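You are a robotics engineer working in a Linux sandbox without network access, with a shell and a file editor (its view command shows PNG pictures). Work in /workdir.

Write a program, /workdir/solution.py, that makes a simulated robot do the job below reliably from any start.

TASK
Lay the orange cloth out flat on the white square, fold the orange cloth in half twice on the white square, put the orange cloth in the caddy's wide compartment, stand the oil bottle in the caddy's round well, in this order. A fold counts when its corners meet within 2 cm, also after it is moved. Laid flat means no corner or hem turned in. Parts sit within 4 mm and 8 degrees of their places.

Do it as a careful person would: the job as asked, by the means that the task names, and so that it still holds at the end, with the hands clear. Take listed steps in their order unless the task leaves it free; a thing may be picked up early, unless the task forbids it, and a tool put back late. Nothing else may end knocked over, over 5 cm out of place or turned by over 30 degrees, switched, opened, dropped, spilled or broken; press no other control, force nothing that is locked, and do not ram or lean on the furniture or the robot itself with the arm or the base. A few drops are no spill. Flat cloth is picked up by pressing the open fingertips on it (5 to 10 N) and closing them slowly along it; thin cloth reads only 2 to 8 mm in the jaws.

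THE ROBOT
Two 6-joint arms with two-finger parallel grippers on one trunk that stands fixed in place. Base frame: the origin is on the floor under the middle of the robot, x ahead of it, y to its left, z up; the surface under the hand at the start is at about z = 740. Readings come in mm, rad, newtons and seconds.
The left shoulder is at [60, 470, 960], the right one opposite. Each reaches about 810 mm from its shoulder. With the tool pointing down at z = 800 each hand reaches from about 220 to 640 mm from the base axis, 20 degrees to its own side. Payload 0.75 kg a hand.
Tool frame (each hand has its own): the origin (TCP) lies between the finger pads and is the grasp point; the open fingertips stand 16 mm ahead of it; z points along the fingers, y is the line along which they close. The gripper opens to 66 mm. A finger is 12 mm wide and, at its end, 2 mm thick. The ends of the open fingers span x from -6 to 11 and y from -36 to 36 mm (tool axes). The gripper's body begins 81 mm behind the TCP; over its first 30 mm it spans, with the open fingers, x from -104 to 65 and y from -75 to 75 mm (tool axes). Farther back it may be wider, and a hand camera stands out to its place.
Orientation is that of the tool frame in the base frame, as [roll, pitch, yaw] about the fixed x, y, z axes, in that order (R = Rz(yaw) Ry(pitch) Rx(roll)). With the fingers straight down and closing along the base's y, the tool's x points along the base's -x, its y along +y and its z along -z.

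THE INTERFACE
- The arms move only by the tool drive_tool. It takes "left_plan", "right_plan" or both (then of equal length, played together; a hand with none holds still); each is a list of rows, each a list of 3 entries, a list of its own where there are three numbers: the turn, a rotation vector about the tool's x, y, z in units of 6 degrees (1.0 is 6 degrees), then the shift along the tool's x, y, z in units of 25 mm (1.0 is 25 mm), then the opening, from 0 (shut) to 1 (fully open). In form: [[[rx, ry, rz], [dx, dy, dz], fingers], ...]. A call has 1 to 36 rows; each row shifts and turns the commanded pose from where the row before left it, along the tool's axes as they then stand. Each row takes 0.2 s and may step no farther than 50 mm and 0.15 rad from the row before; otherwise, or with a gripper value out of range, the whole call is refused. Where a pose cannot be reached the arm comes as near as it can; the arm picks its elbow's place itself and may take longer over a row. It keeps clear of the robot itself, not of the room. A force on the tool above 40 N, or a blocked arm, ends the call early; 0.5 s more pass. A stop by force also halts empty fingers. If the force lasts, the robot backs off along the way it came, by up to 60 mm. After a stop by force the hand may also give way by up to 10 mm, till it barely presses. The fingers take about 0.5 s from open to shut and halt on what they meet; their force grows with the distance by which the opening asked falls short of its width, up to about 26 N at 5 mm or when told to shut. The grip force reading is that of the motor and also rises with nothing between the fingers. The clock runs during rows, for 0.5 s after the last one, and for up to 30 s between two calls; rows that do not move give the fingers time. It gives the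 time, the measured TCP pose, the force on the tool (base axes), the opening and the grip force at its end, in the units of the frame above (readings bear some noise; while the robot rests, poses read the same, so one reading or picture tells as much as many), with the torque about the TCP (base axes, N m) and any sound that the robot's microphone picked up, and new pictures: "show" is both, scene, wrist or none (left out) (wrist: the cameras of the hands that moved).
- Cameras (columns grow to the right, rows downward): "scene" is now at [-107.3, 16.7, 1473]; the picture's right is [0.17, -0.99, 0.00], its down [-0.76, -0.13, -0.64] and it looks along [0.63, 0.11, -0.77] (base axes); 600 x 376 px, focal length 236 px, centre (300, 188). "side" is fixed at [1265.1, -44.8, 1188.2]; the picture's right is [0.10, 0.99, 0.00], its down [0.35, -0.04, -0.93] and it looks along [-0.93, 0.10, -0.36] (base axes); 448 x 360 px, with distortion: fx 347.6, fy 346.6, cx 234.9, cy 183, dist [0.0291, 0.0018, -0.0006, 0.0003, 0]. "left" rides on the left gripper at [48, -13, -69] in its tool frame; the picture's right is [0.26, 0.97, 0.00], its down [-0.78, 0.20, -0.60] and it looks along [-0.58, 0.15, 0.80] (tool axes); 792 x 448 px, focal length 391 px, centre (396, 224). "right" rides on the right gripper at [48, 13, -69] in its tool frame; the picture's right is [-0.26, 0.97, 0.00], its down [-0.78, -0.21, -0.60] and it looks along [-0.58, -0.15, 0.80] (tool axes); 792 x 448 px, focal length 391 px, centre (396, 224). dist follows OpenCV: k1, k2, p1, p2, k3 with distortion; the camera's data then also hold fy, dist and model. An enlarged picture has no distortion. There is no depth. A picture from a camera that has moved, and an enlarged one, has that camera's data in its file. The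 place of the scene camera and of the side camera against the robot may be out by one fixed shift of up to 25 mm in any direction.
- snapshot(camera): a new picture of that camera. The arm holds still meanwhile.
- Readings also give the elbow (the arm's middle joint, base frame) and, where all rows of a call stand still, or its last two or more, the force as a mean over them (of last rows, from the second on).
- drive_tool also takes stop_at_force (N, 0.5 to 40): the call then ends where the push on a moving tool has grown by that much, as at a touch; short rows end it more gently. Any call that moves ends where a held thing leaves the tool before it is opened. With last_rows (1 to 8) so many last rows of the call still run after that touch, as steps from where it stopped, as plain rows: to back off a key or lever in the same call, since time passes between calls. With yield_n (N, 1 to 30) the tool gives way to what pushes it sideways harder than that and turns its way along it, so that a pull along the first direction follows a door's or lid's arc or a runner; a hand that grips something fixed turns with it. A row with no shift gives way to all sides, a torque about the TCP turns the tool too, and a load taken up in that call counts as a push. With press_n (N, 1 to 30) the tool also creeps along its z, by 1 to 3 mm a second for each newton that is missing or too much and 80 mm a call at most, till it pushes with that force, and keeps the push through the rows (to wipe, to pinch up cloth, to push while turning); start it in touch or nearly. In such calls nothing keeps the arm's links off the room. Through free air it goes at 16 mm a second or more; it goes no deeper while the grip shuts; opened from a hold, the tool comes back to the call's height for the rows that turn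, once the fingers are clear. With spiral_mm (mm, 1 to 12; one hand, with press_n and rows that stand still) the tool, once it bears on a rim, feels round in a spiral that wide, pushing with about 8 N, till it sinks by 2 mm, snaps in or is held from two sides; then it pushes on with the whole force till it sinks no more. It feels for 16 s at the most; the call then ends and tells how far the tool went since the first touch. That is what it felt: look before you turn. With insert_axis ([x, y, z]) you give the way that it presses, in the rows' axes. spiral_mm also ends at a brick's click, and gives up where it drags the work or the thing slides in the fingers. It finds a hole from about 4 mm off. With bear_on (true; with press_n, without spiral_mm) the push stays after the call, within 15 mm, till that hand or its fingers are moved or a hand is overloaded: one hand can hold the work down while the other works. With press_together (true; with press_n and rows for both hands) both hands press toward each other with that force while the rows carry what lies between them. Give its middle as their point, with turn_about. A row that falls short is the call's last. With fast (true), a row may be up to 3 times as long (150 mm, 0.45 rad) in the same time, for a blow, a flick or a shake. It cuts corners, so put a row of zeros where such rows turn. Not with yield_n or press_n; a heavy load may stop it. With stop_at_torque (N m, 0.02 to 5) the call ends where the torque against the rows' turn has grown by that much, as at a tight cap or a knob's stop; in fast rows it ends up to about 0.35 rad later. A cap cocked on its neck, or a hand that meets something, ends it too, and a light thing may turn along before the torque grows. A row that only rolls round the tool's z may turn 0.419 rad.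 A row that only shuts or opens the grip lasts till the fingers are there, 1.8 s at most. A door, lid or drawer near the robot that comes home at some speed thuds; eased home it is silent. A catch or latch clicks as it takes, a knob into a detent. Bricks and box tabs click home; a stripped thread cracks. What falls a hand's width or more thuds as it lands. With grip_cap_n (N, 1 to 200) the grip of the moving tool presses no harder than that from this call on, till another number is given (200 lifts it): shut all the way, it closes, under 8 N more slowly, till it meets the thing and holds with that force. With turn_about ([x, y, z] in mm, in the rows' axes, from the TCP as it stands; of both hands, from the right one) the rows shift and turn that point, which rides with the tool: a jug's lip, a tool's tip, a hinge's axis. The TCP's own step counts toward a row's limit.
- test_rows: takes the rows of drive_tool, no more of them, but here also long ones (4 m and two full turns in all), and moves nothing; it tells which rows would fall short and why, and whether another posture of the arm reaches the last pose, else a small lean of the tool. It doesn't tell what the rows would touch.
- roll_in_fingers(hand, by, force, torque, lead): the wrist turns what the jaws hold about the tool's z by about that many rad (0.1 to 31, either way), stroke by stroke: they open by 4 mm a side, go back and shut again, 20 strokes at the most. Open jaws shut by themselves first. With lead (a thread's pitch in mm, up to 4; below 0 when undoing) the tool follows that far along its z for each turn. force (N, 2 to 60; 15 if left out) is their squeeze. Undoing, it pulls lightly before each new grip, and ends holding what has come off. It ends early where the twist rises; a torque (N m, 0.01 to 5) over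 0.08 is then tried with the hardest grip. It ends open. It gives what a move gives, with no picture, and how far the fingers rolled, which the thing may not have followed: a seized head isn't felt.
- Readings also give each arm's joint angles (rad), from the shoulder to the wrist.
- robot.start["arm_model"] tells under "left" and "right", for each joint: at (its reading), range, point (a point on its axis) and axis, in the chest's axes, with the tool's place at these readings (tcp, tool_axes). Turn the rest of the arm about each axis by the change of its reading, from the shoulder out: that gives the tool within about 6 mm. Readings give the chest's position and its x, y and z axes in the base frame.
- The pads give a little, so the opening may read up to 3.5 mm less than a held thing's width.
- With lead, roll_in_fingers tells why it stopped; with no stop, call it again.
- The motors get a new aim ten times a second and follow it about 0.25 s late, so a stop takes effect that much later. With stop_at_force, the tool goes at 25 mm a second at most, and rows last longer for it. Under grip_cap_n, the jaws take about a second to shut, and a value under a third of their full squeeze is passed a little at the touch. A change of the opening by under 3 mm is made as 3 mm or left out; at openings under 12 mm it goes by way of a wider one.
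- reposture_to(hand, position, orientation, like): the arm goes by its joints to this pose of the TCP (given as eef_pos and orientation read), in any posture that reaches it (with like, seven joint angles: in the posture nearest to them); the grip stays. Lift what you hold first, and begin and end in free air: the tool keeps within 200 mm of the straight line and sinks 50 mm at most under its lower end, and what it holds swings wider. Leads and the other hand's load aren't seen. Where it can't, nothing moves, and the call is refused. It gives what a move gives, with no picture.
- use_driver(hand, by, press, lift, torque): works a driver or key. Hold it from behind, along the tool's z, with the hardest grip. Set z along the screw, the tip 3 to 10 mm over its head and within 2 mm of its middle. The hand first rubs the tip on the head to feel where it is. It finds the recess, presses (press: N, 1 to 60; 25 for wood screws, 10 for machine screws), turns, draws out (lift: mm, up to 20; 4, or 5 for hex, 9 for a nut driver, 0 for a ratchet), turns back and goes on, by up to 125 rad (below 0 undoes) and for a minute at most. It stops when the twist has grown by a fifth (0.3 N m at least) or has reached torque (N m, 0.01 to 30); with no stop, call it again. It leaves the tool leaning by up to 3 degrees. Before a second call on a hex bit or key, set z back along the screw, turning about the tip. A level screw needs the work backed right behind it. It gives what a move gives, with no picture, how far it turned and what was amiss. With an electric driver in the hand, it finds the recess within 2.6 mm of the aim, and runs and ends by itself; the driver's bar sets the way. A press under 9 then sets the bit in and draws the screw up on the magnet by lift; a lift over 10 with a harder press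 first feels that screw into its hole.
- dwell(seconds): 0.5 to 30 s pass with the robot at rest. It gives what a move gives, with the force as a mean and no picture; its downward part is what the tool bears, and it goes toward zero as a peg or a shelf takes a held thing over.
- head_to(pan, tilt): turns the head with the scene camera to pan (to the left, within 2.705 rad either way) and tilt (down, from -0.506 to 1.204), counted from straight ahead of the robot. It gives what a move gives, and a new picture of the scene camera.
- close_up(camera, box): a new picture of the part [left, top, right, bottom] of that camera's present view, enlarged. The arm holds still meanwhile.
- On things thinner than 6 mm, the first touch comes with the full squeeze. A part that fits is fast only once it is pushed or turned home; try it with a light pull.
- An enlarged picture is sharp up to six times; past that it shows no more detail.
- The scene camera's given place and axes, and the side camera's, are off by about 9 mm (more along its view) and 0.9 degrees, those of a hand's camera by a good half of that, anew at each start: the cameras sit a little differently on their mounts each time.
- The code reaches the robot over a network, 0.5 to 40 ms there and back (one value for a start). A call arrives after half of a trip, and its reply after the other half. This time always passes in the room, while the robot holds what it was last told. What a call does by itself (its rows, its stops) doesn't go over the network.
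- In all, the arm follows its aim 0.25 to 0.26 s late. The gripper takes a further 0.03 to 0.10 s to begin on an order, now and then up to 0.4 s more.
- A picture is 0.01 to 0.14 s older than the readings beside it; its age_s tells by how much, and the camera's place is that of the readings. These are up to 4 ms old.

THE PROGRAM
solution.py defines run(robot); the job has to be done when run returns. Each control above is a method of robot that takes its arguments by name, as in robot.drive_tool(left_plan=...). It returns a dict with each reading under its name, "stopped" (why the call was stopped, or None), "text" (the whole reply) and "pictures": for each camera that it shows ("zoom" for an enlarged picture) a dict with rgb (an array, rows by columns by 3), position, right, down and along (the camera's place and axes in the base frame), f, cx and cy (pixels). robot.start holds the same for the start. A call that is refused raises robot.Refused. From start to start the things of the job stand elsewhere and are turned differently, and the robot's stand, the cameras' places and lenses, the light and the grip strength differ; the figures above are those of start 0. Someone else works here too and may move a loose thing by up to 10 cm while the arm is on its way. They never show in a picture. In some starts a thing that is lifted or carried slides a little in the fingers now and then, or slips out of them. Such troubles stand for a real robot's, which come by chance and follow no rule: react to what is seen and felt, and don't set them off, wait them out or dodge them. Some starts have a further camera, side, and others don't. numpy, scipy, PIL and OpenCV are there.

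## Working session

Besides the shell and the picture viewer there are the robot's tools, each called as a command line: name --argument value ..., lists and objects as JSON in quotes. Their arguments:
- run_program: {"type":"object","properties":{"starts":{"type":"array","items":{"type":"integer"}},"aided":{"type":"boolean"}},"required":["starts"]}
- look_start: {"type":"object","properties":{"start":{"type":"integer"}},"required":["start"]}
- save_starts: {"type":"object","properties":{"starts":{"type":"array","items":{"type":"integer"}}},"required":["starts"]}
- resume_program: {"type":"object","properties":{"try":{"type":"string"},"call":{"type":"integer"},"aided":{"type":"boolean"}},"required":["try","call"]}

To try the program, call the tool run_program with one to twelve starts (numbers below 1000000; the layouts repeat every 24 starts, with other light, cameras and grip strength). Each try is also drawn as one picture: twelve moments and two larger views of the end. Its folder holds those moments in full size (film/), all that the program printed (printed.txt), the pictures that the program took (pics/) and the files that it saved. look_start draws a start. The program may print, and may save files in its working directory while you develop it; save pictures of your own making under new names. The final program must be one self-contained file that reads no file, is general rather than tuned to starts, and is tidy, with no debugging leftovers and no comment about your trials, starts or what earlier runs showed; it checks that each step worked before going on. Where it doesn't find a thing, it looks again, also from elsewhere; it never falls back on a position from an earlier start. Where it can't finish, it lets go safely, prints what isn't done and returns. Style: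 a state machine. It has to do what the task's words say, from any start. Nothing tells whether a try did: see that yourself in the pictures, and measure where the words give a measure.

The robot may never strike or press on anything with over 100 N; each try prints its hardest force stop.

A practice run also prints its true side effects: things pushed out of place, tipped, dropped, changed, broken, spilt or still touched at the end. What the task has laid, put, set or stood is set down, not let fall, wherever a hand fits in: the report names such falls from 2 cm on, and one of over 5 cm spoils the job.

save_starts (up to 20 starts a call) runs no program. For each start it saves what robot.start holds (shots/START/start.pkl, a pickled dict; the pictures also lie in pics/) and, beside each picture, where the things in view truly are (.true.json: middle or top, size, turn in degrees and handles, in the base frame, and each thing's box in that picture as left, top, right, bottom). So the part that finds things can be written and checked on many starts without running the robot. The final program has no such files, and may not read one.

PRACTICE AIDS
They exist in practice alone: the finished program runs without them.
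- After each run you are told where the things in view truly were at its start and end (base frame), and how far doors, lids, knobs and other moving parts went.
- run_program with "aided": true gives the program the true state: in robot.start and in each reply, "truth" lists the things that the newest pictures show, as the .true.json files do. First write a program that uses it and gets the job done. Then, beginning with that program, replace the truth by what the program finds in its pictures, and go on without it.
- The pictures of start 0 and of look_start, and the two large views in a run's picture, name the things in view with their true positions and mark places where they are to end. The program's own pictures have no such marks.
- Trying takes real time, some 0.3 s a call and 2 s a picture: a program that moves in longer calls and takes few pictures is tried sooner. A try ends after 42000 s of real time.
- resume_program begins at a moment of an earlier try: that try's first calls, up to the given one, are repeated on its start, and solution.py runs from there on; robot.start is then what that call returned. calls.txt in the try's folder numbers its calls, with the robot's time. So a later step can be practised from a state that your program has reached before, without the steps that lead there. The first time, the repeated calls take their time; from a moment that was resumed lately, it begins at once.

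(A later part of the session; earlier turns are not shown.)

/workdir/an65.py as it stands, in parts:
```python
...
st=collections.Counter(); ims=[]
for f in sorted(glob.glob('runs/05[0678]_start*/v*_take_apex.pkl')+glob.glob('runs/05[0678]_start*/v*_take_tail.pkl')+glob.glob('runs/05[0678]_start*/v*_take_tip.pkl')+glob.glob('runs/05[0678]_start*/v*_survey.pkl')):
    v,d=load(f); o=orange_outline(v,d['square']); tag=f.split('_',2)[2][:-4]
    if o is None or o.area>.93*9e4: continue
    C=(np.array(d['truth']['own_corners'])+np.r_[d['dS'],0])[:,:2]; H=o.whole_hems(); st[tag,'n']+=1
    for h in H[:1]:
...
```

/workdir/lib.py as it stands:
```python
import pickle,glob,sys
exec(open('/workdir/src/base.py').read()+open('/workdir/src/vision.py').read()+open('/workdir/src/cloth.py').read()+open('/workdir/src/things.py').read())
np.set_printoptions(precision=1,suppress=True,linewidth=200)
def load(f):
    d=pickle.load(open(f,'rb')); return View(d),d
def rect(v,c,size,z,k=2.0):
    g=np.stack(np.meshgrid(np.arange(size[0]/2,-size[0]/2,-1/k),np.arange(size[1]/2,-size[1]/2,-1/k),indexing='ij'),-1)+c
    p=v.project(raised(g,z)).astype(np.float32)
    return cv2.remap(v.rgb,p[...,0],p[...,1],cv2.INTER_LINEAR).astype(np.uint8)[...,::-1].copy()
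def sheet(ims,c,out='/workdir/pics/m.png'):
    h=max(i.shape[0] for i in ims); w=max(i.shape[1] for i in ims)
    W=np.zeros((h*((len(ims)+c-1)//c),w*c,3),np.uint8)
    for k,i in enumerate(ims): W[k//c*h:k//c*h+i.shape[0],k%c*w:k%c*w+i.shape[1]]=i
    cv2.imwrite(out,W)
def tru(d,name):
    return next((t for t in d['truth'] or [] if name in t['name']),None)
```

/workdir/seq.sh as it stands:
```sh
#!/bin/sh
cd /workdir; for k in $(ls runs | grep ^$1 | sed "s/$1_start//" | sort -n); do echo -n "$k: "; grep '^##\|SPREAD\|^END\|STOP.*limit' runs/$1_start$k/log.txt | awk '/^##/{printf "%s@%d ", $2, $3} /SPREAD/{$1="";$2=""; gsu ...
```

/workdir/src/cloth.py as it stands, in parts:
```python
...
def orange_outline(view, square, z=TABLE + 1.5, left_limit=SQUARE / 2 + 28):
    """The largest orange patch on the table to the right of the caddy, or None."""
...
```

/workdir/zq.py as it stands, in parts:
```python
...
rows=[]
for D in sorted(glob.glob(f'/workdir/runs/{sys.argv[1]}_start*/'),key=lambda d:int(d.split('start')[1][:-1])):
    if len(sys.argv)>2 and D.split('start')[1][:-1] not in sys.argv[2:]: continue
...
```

run_program --starts '[48,49,50,51,52,53,54,55,56,57,58,59]' --aided true

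```text
start 48: the program ran to its end; ended at 332 s after 210 calls; force stops 0; side effects: none; picture: runs/060_start48/film.png
truly, at the start (base frame, mm): orange cloth middle [434.0, -340.0, 761.0], its own corners [[487.0, -353.0, 741.0], [456.0, -250.0, 741.0], [454.0, -362.0, 773.0], [384.0, -446.0, 742.0]], 22% lying open; white square top [450.0, 60.0, 740.0], turned -90.0 degrees; caddy's wide compartment top [425.0, 390.0, 746.0], turned -90.0 degrees; brown oil bottle middle [402.0, 564.0, 797.0], turned -81.0 degrees; wooden care caddy middle [450.0, 390.0, 760.0], turned -90.0 degrees
truly, at the end (base frame, mm): orange cloth middle [423.0, 398.0, 750.0], its own corners [[500.0, 332.0, 751.0], [492.0, 333.0, 763.0], [494.0, 325.0, 759.0], [500.0, 334.0, 760.0]], 27% lying open; white square top [450.0, 60.0, 740.0], turned -90.0 degrees; caddy's wide compartment top [425.0, 390.0, 746.0], turned -90.0 degrees; brown oil bottle middle [402.0, 564.0, 797.0], turned -81.0 degrees; wooden care caddy middle [450.0, 390.0, 760.0], turned -90.0 degrees

start 49: the program ran to its end; ended at 284 s after 173 calls; force stops 0; side effects: none; picture: runs/060_start49/film.png
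truly, at the start (base frame, mm): orange cloth middle [444.0, -402.0, 762.0], its own corners [[485.0, -389.0, 741.0], [419.0, -309.0, 741.0], [492.0, -358.0, 742.0], [392.0, -520.0, 743.0]], 21% lying open; white square top [500.0, 10.0, 740.0], turned -90.0 degrees; caddy's wide compartment top [475.0, 340.0, 746.0], turned -90.0 degrees; brown oil bottle middle [453.0, 483.0, 797.0], turned -90.0 degrees; wooden care caddy middle [500.0, 340.0, 760.0], turned -90.0 degrees
truly, at the end (base frame, mm): orange cloth middle [469.0, 349.0, 750.0], its own corners [[543.0, 275.0, 757.0], [549.0, 285.0, 751.0], [545.0, 286.0, 749.0], [545.0, 285.0, 763.0]], 26% lying open; white square top [500.0, 10.0, 740.0], turned -90.0 degrees; caddy's wide compartment top [475.0, 340.0, 746.0], turned -90.0 degrees; brown oil bottle middle [453.0, 483.0, 797.0], turned -90.0 degrees

start 50: the program ran to its end; ended at 336 s after 199 calls; force stops 0; side effects: none; picture: runs/060_start50/film.png
truly, at the start (base frame, mm): orange cloth middle [557.0, -337.0, 762.0], its own corners [[597.0, -345.0, 741.0], [550.0, -238.0, 741.0], [620.0, -320.0, 768.0], [531.0, -443.0, 741.0]], 19% lying open; white square top [550.0, 60.0, 740.0], turned -90.0 degrees; caddy's wide compartment top [525.0, 390.0, 746.0], turned -90.0 degrees; brown oil bottle middle [515.0, 556.0, 797.0], turned -88.0 degrees
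truly, at the end (base frame, mm): orange cloth middle [530.0, 38.0, 742.0], its own corners [[675.0, 190.0, 751.0], [386.0, 191.0, 747.0], [383.0, -117.0, 743.0], [676.0, -118.0, 743.0]], 98% lying open; white square top [550.0, 60.0, 740.0], turned -90.0 degrees; caddy's wide compartment top [525.0, 390.0, 746.0], turned -90.0 degrees; brown oil bottle middle [515.0, 556.0, 797.0], turned -88.0 degrees; wooden care caddy middle [550.0, 390.0, 760.0], turned -90.0 degrees

start 51: the program ran to its end; ended at 363 s after 218 calls; force stops 0; side effects: none; picture: runs/060_start51/film.png
truly, at the start (base frame, mm): orange cloth middle [542.0, -361.0, 761.0], its own corners [[589.0, -368.0, 741.0], [554.0, -260.0, 742.0], [608.0, -356.0, 768.0], [467.0, -448.0, 741.0]], 19% lying open; white square top [500.0, 10.0, 740.0], turned -90.0 degrees; caddy's wide compartment top [475.0, 340.0, 746.0], turned -90.0 degrees; brown oil bottle middle [486.0, 499.0, 797.0], turned -95.0 degrees; wooden care caddy middle [500.0, 340.0, 760.0], turned -90.0 degrees
truly, at the end (base frame, mm): orange cloth middle [469.0, 351.0, 750.0], its own corners [[530.0, 271.0, 748.0], [537.0, 286.0, 753.0], [533.0, 270.0, 753.0], [535.0, 269.0, 749.0]], 26% lying open; white square top [500.0, 10.0, 740.0], turned -90.0 degrees; caddy's wide compartment top [475.0, 340.0, 746.0], turned -90.0 degrees; brown oil bottle middle [486.0, 499.0, 797.0], turned -95.0 degrees

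start 52: the program ran to its end; ended at 310 s after 197 calls; force stops 0; side effects: none; picture: runs/060_start52/film.png
truly, at the start (base frame, mm): orange cloth middle [479.0, -332.0, 763.0], its own corners [[532.0, -323.0, 741.0], [464.0, -260.0, 741.0], [529.0, -320.0, 780.0], [444.0, -459.0, 741.0]], 20% lying open; white square top [450.0, 10.0, 740.0], turned -90.0 degrees; caddy's wide compartment top [425.0, 340.0, 746.0], turned -90.0 degrees; brown oil bottle middle [432.0, 479.0, 797.0], turned -87.0 degrees
truly, at the end (base frame, mm): orange cloth middle [417.0, 355.0, 750.0], its own corners [[484.0, 274.0, 757.0], [484.0, 277.0, 751.0], [482.0, 278.0, 747.0], [490.0, 288.0, 756.0]], 26% lying open; white square top [450.0, 10.0, 740.0], turned -90.0 degrees; caddy's wide compartment top [425.0, 340.0, 746.0], turned -90.0 degrees; brown oil bottle middle [432.0, 479.0, 797.0], turned -87.0 degrees; wooden care caddy middle [450.0, 340.0, 760.0], turned -90.0 degrees

start 53: the program ran to its end; ended at 226 s after 143 calls; force stops 0; side effects: none; picture: runs/060_start53/film.png
truly, at the start (base frame, mm): orange cloth middle [518.0, -290.0, 761.0], its own corners [[554.0, -300.0, 741.0], [523.0, -195.0, 744.0], [572.0, -290.0, 769.0], [472.0, -413.0, 741.0]], 21% lying open; white square top [500.0, 110.0, 740.0], turned -90.0 degrees; caddy's wide compartment top [475.0, 440.0, 746.0], turned -90.0 degrees; brown oil bottle middle [514.0, 602.0, 797.0], turned -68.0 degrees; wooden care caddy middle [500.0, 440.0, 760.0], turned -90.0 degrees
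truly, at the end (base frame, mm): orange cloth middle [471.0, 449.0, 750.0], its own corners [[541.0, 381.0, 749.0], [534.0, 388.0, 753.0], [546.0, 373.0, 758.0], [544.0, 373.0, 748.0]], 27% lying open; white square top [500.0, 110.0, 740.0], turned -90.0 degrees; caddy's wide compartment top [475.0, 440.0, 746.0], turned -90.0 degrees; brown oil bottle middle [514.0, 602.0, 797.0], turned -68.0 degrees; wooden care caddy middle [500.0, 440.0, 760.0], turned -90.0 degrees

start 54: the program ran to its end; ended at 379 s after 244 calls; force stops 0; side effects: none; picture: runs/060_start54/film.png
truly, at the start (base frame, mm): orange cloth middle [511.0, -379.0, 759.0], its own corners [[560.0, -370.0, 741.0], [484.0, -304.0, 741.0], [477.0, -313.0, 806.0], [458.0, -516.0, 741.0]], 25% lying open; white square top [500.0, 10.0, 740.0], turned -90.0 degrees; caddy's wide compartment top [475.0, 340.0, 746.0], turned -90.0 degrees; brown oil bottle middle [506.0, 508.0, 797.0], turned -90.0 degrees; wooden care caddy middle [500.0, 340.0, 760.0], turned -90.0 degrees
truly, at the end (base frame, mm): orange cloth middle [472.0, 343.0, 750.0], its own corners [[542.0, 267.0, 750.0], [539.0, 269.0, 748.0], [536.0, 262.0, 758.0], [534.0, 263.0, 749.0]], 26% lying open; white square top [500.0, 10.0, 740.0], turned -90.0 degrees; caddy's wide compartment top [475.0, 340.0, 746.0], turned -90.0 degrees; brown oil bottle middle [506.0, 508.0, 797.0], turned -90.0 degrees

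start 55: the program ran to its end; ended at 271 s after 179 calls; force stops 0; side effects: none; picture: runs/060_start55/film.png
truly, at the start (base frame, mm): orange cloth middle [457.0, -335.0, 760.0], its own corners [[511.0, -348.0, 741.0], [453.0, -252.0, 742.0], [395.0, -275.0, 799.0], [393.0, -444.0, 741.0]], 25% lying open; white square top [450.0, 60.0, 740.0], turned -90.0 degrees; caddy's wide compartment top [425.0, 390.0, 746.0], turned -90.0 degrees; brown oil bottle middle [419.0, 572.0, 797.0], turned -117.0 degrees; wooden care caddy middle [450.0, 390.0, 760.0], turned -90.0 degrees
truly, at the end (base frame, mm): orange cloth middle [422.0, 401.0, 750.0], its own corners [[494.0, 332.0, 763.0], [491.0, 330.0, 747.0], [494.0, 327.0, 748.0], [482.0, 339.0, 751.0]], 27% lying open; white square top [450.0, 60.0, 740.0], turned -90.0 degrees; caddy's wide compartment top [425.0, 390.0, 746.0], turned -90.0 degrees; brown oil bottle middle [419.0, 572.0, 797.0], turned -117.0 degrees; wooden care caddy middle [450.0, 390.0, 760.0], turned -90.0 degrees

start 56: the program ran to its end; ended at 349 s after 206 calls; force stops 0; side effects: none; picture: runs/060_start56/film.png
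truly, at the start (base frame, mm): orange cloth middle [425.0, -413.0, 761.0], its own corners [[472.0, -408.0, 741.0], [423.0, -323.0, 741.0], [482.0, -367.0, 764.0], [349.0, -493.0, 742.0]], 20% lying open; white square top [400.0, 10.0, 740.0], turned -90.0 degrees; caddy's wide compartment top [375.0, 340.0, 746.0], turned -90.0 degrees; brown oil bottle middle [348.0, 506.0, 797.0], turned -120.0 degrees
truly, at the end (base frame, mm): orange cloth middle [385.0, -55.0, 747.0], its own corners [[521.0, 100.0, 741.0], [478.0, -20.0, 745.0], [362.0, -205.0, 741.0], [273.0, 2.0, 753.0]], 62% lying open; white square top [400.0, 10.0, 740.0], turned -90.0 degrees; caddy's wide compartment top [375.0, 340.0, 746.0], turned -90.0 degrees; brown oil bottle middle [348.0, 506.0, 797.0], turned -120.0 degrees; wooden care caddy middle [400.0, 340.0, 760.0], turned -90.0 degrees

start 57: the program ran to its end; ended at 167 s after 113 calls; force stops 0; side effects: none; picture: runs/060_start57/film.png
truly, at the start (base frame, mm): orange cloth middle [476.0, -310.0, 761.0], its own corners [[512.0, -328.0, 741.0], [482.0, -206.0, 742.0], [535.0, -262.0, 770.0], [392.0, -409.0, 741.0]], 21% lying open; white square top [550.0, 60.0, 740.0], turned -90.0 degrees; caddy's wide compartment top [525.0, 390.0, 746.0], turned -90.0 degrees; brown oil bottle middle [563.0, 564.0, 797.0], turned -68.0 degrees
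truly, at the end (base frame, mm): orange cloth middle [522.0, 405.0, 750.0], its own corners [[599.0, 336.0, 753.0], [596.0, 335.0, 754.0], [599.0, 337.0, 755.0], [599.0, 338.0, 747.0]], 26% lying open; white square top [550.0, 60.0, 740.0], turned -90.0 degrees; caddy's wide compartment top [525.0, 390.0, 746.0], turned -90.0 degrees; brown oil bottle middle [563.0, 564.0, 797.0], turned -68.0 degrees

start 58: the program ran to its end; ended at 169 s after 114 calls; force stops 0; side effects: none; picture: runs/060_start58/film.png
truly, at the start (base frame, mm): orange cloth middle [535.0, -362.0, 762.0], its own corners [[576.0, -358.0, 741.0], [517.0, -273.0, 741.0], [608.0, -326.0, 783.0], [471.0, -487.0, 741.0]], 22% lying open; white square top [600.0, 10.0, 740.0], turned -90.0 degrees; caddy's wide compartment top [575.0, 340.0, 746.0], turned -90.0 degrees; brown oil bottle middle [597.0, 520.0, 797.0], turned -93.0 degrees
truly, at the end (base frame, mm): orange cloth middle [571.0, 351.0, 750.0], its own corners [[649.0, 284.0, 756.0], [645.0, 282.0, 756.0], [645.0, 283.0, 757.0], [647.0, 288.0, 753.0]], 26% lying open; white square top [600.0, 10.0, 740.0], turned -90.0 degrees; caddy's wide compartment top [575.0, 340.0, 746.0], turned -90.0 degrees; brown oil bottle middle [597.0, 520.0, 797.0], turned -93.0 degrees

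start 59: the program ran to its end; ended at 397 s after 253 calls; force stops 0; side effects: none; picture: runs/060_start59/film.png
truly, at the start (base frame, mm): orange cloth middle [500.0, -407.0, 759.0], its own corners [[553.0, -402.0, 741.0], [499.0, -300.0, 741.0], [449.0, -411.0, 776.0], [479.0, -518.0, 741.0]], 26% lying open; white square top [500.0, -90.0, 740.0], turned -90.0 degrees; caddy's wide compartment top [475.0, 240.0, 746.0], turned -90.0 degrees; brown oil bottle middle [464.0, 423.0, 797.0], turned -123.0 degrees
truly, at the end (base frame, mm): orange cloth middle [467.0, 245.0, 750.0], its own corners [[526.0, 160.0, 747.0], [526.0, 161.0, 751.0], [527.0, 158.0, 752.0], [541.0, 186.0, 763.0]], 27% lying open; white square top [500.0, -90.0, 740.0], turned -90.0 degrees; caddy's wide compartment top [475.0, 240.0, 746.0], turned -90.0 degrees; brown oil bottle middle [464.0, 423.0, 797.0], turned -123.0 degrees
```

```bash
cd /workdir && ./seq.sh 060 && grep -h VAR runs/060_start*/log.txt | tr '\n' ' ' && cat > an66.py <<'EOF'
# an66.py RUN [n]: per start, the first n rectified looks from the first triangle on
from lib import *
ims=[]; n=int(sys.argv[2]) if len(sys.argv)>2 else 4; only=sys.argv[3:]
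for D in sorted(glob.glob(f'runs/{sys.argv[1]}_start*/')):
    if only and D[14:-1] not in only: continue
    fs=[f for f in sorted(glob.glob(D+'v*.pkl')) if f.endswith(('tail.pkl','apex.pkl','survey.pkl'))]
    i=next(k for k,f in enumerate(fs) if not f.endswith('tail.pkl')); fs=fs[i-1:i-1+n]
    for f in fs:
        v,d=load(f); C=np.array(d['truth']['own_corners'])+np.r_[d['dS'],0]; o=orange_outline(v,d['square'])
        c=(o.points.min(0)+o.points.max(0))/2; k=.48; r=rect(v,c,(380,460),742,k)
        for p in C: cv2.circle(r,(int(k*(230-(p[1]-c[1]))),int(k*(190-(p[0]-c[0])))),2,(0,0,255),-1)
        cv2.putText(r,f[14:-4].replace('take_',''),(2,12),0,.42,(255,0,0),1); ims.append(r)
    ims+=[ims[-1]*0]*(n-len(fs))
sheet(ims,8)
EOF
python3 an66.py 060
```

```text
48: tip@19 t drop_anchor@37 tip@39 t drop_anchor@56 tip@58 tip@72 t drop_anchor@90 tip@92 t apex@126 TOW hem@157 TOW smooth@177 hem@196 AWAY smooth@220 hem@239 AWAY smooth@258 fold_once@267 fold_twice@283 [4,8,292,293,295,296] pat_corner@295 quarter@310 [5,9,10,10,11,12] spine@310 stow_cloth@320 stowed@329 [8,9,9,10,12,14] [8,9,9,10,12,14] END
49: tip@19 t drop_anchor@38 tip@40 t apex@74 free_hem@76 AWAY smooth@101 smooth@120 hem@133 AWAY smooth@156 smooth@174 hem@187 AWAY smooth@208 fold_once@216 fold_twice@234 [6,7,284,286,291,293] pat_corner@246 quarter@261 [5,9,11,11,13,14] spine@261 stow_cloth@272 stowed@280 [4,11,12,13,13,14] [4,11,12,13,13,14] END
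50: tip@19 t drop_anchor@37 tip@39 t drop_anchor@56 tip@59 t apex@93 TOW tip@135 t drop_anchor@154 tip@156 t drop_anchor@173 tip@175 tip@192 tip@208 t apex@246 TOW hem@289 TOW smooth@310 tug@328 END
51: tip@20 t drop_anchor@38 tip@40 t drop_anchor@58 tip@60 t apex@98 TOW tip@145 t apex@185 free_hem@187 AWAY smooth@216 smooth@235 hem@248 AWAY smooth@272 fold_once@280 fold_twice@297 [8,20,286,287,291,293] pat_corner@309 quarter@324 [7,8,8,12,15,16] spine@324 quarter@337 [6,7,9,12,15,15] spine@340 stow_cloth@351 stowed@360 [4,5,5,16,17,17] [4,5,5,16,17,17] END
52: tip@20 t drop_anchor@39 tip@41 t tip@78 t apex@113 drop_anchor@115 tip@117 tip@132 t apex@169 TOW hem@200 TOW hem@213 AWAY smooth@236 fold_once@245 fold_twice@260 [8,13,286,291,294,299] pat_corner@272 quarter@287 [6,9,9,9,13,15] spine@287 stow_cloth@298 stowed@307 [4,6,10,13,15,15] [4,6,10,13,15,15] END
53: tip@19 t drop_anchor@38 tip@40 t apex@74 free_hem@76 AWAY smooth@105 hem@123 AWAY smooth@150 fold_once@159 fold_twice@177 [8,67,267,276,286,294] pat_corner@188 quarter@204 [9,9,12,103,110,111] spine@204 stow_cloth@214 stowed@223 [8,10,10,13,18,19] [8,10,10,13,18,19] END
54: tip@20 t apex@55 apex@71 TOW tip@88 t tip@122 t apex@157 TOW tip@175 t apex@211 TOW smooth@236 smooth@254 hem@267 AWAY smooth@287 fold_once@296 fold_twice@313 [4,10,306,308,312,314] pat_corner@325 quarter@340 [4,10,10,10,12,15] spine@340 quarter@353 [4,9,10,10,11,13] spine@357 stow_cloth@367 stowed@376 [4,7,9,9,11,12] [4,7,9,9,11,12] END
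55: tip@19 t apex@58 TOW hem@88 TOW hem@100 AWAY hem@120 AWAY smooth@141 fold_once@160 fold_twice@176 [7,12,289,292,296,299] pat_corner@188 quarter@203 [6,12,14,16,17,18] spine@203 quarter@215 [6,12,15,16,17,19] spine@219 quarter@231 [6,12,15,16,17,19] spine@234 quarter@246 [6,12,16,16,17,18] spine@250 stow_cloth@260 stowed@268 [4,13,15,16,17,18] [4,13,15,16,17,18] END
56: tip@19 t drop_anchor@39 tip@41 t tip@75 t apex@109 TOW tip@141 t apex@175 TOW hem@221 AWAY hem@240 hem@255 TOW tip@279 t apex@313 TOW END
57: tip@19 t apex@54 free_hem@55 AWAY smooth@83 tug@92 fold_once@101 fold_twice@117 [4,9,294,297,297,300] pat_corner@129 quarter@144 [3,5,5,6,11,11] spine@144 stow_cloth@155 stowed@164 [2,3,3,6,8,8] [2,3,3,6,8,8] END
58: tip@17 t apex@51 TOW smooth@74 tug@92 fold_once@102 fold_twice@119 [6,7,291,295,296,300] pat_corner@132 quarter@147 [3,5,5,6,7,7] spine@147 stow_cloth@157 stowed@166 [1,4,4,5,6,7] [1,4,4,5,6,7] END
59: tip@19 t drop_anchor@37 tip@39 t drop_anchor@59 tip@61 t drop_anchor@79 tip@82 t apex@116 TOW tip@144 t apex@178 drop_anchor@181 tip@183 t apex@217 TOW hem@240 AWAY smooth@263 fold_once@281 fold_twice@299 [15,17,303,303,314,314] pat_corner@311 quarter@325 [6,8,13,14,23,27] spine@325 quarter@338 [6,8,13,14,23,27] spine@341 quarter@354 [6,8,13,13,22,26] spine@358 quarter@371 [6,8,13,14,23,27] spine@375 stow_cloth@385 stowed@394 [3,4,5,31,33,34] [3,4,5,31,33,34] END
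VAR 1 VAR 0 VAR 1 VAR 1 VAR 1 VAR 0 VAR 0 VAR 0 VAR 0 VAR 1 VAR 0 VAR 1 Traceback (most recent call last):
  File "/workdir/an66.py", line 13, in <module>
    ims+=[ims[-1]*0]*(n-len(fs))
          ~~~^^^^
IndexError: list index out of range
```

View /workdir/pics/m.png

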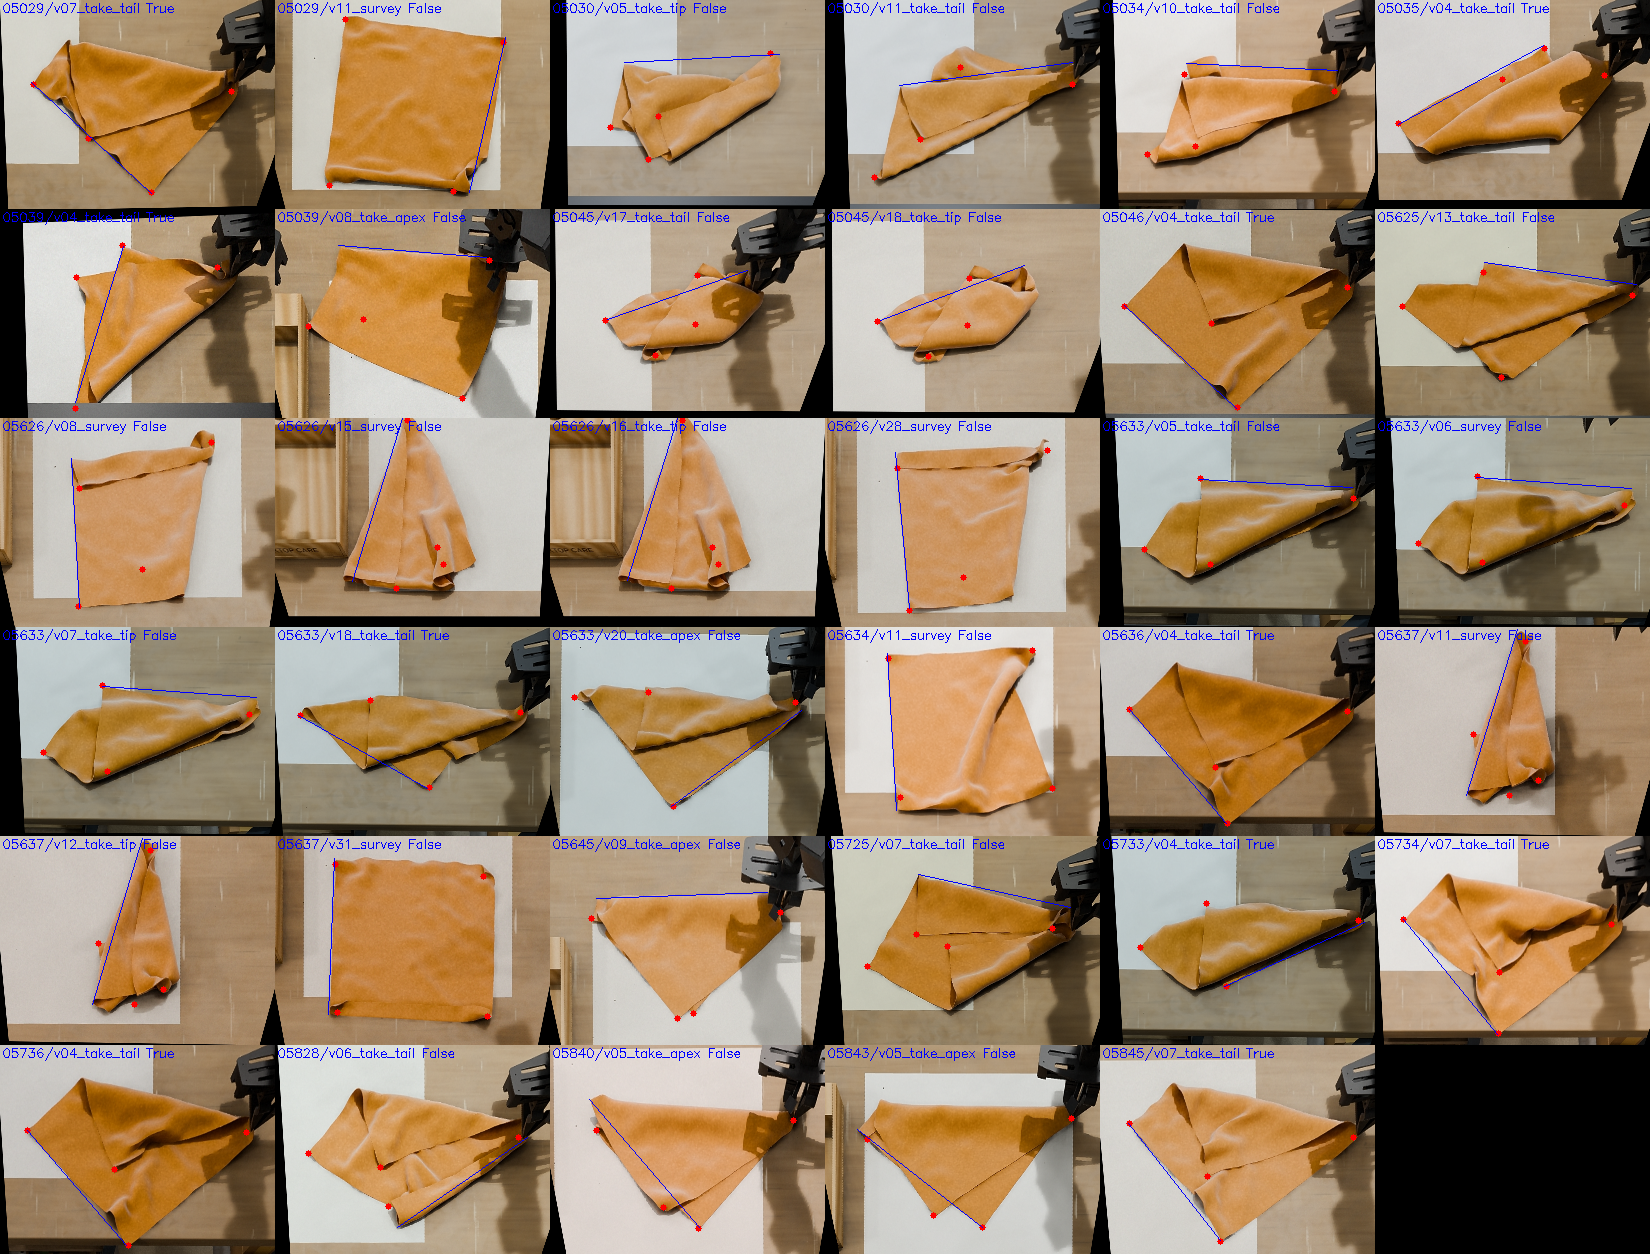

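```bash
cd /workdir; ls; cat an66.py
```

```text
__pycache__
an1.py
an10.py
an11.py
an12.py
an13.py
an14.py
an15.py
an16.py
an17.py
an2.py
an28.py
an29.py
an3.py
an30.py
an31.py
an32.py
an33.py
an34.py
an35.py
an36.py
an37.py
an38.py
an39.py
an4.py
an40.py
an41.py
an42.py
an43.py
an44.py
an45.py
an46.py
an47.py
an48.py
an49.py
an5.py
an50.py
an51.py
an52.py
an53.py
an54.py
an55.py
an56.py
an57.py
an58.py
an59.py
an6.py
an60.py
an61.py
an62.py
an63.py
an64.py
an65.py
an66.py
an7.py
an8.py
an9.py
build.sh
cm.py
ed.py
final.sh
fm.sh
fv.sh
lib.py
mk.sh
mont.py
ms.sh
old
pics
pv.sh
pz.py
quarters.pkl
runs
seq.sh
shots
sl.sh
solution.py
src
start0
sur
t1.py
t2.py
tips.pkl
v.sh
vz.py
xv.sh
zq.py
zs.sh
zz.py
# an66.py RUN [n]: per start, the first n rectified looks from the first triangle on
from lib import *
ims=[]; n=int(sys.argv[2]) if len(sys.argv)>2 else 4; only=sys.argv[3:]
for D in sorted(glob.glob(f'runs/{sys.argv[1]}_start*/')):
    if only and D[14:-1] not in only: continue
    fs=[f for f in sorted(glob.glob(D+'v*.pkl')) if f.endswith(('tail.pkl','apex.pkl','survey.pkl'))]
    i=next(k for k,f in enumerate(fs) if not f.endswith('tail.pkl')); fs=fs[i-1:i-1+n]
    for f in fs:
        v,d=load(f); C=np.array(d['truth']['own_corners'])+np.r_[d['dS'],0]; o=orange_outline(v,d['square'])
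        c=(o.points.min(0)+o.points.max(0))/2; k=.48; r=rect(v,c,(380,460),742,k)
        for p in C: cv2.circle(r,(int(k*(230-(p[1]-c[1]))),int(k*(190-(p[0]-c[0])))),2,(0,0,255),-1)
        cv2.putText(r,f[14:-4].replace('take_',''),(2,12),0,.42,(255,0,0),1); ims.append(r)
    ims+=[ims[-1]*0]*(n-len(fs))
sheet(ims,8)
```

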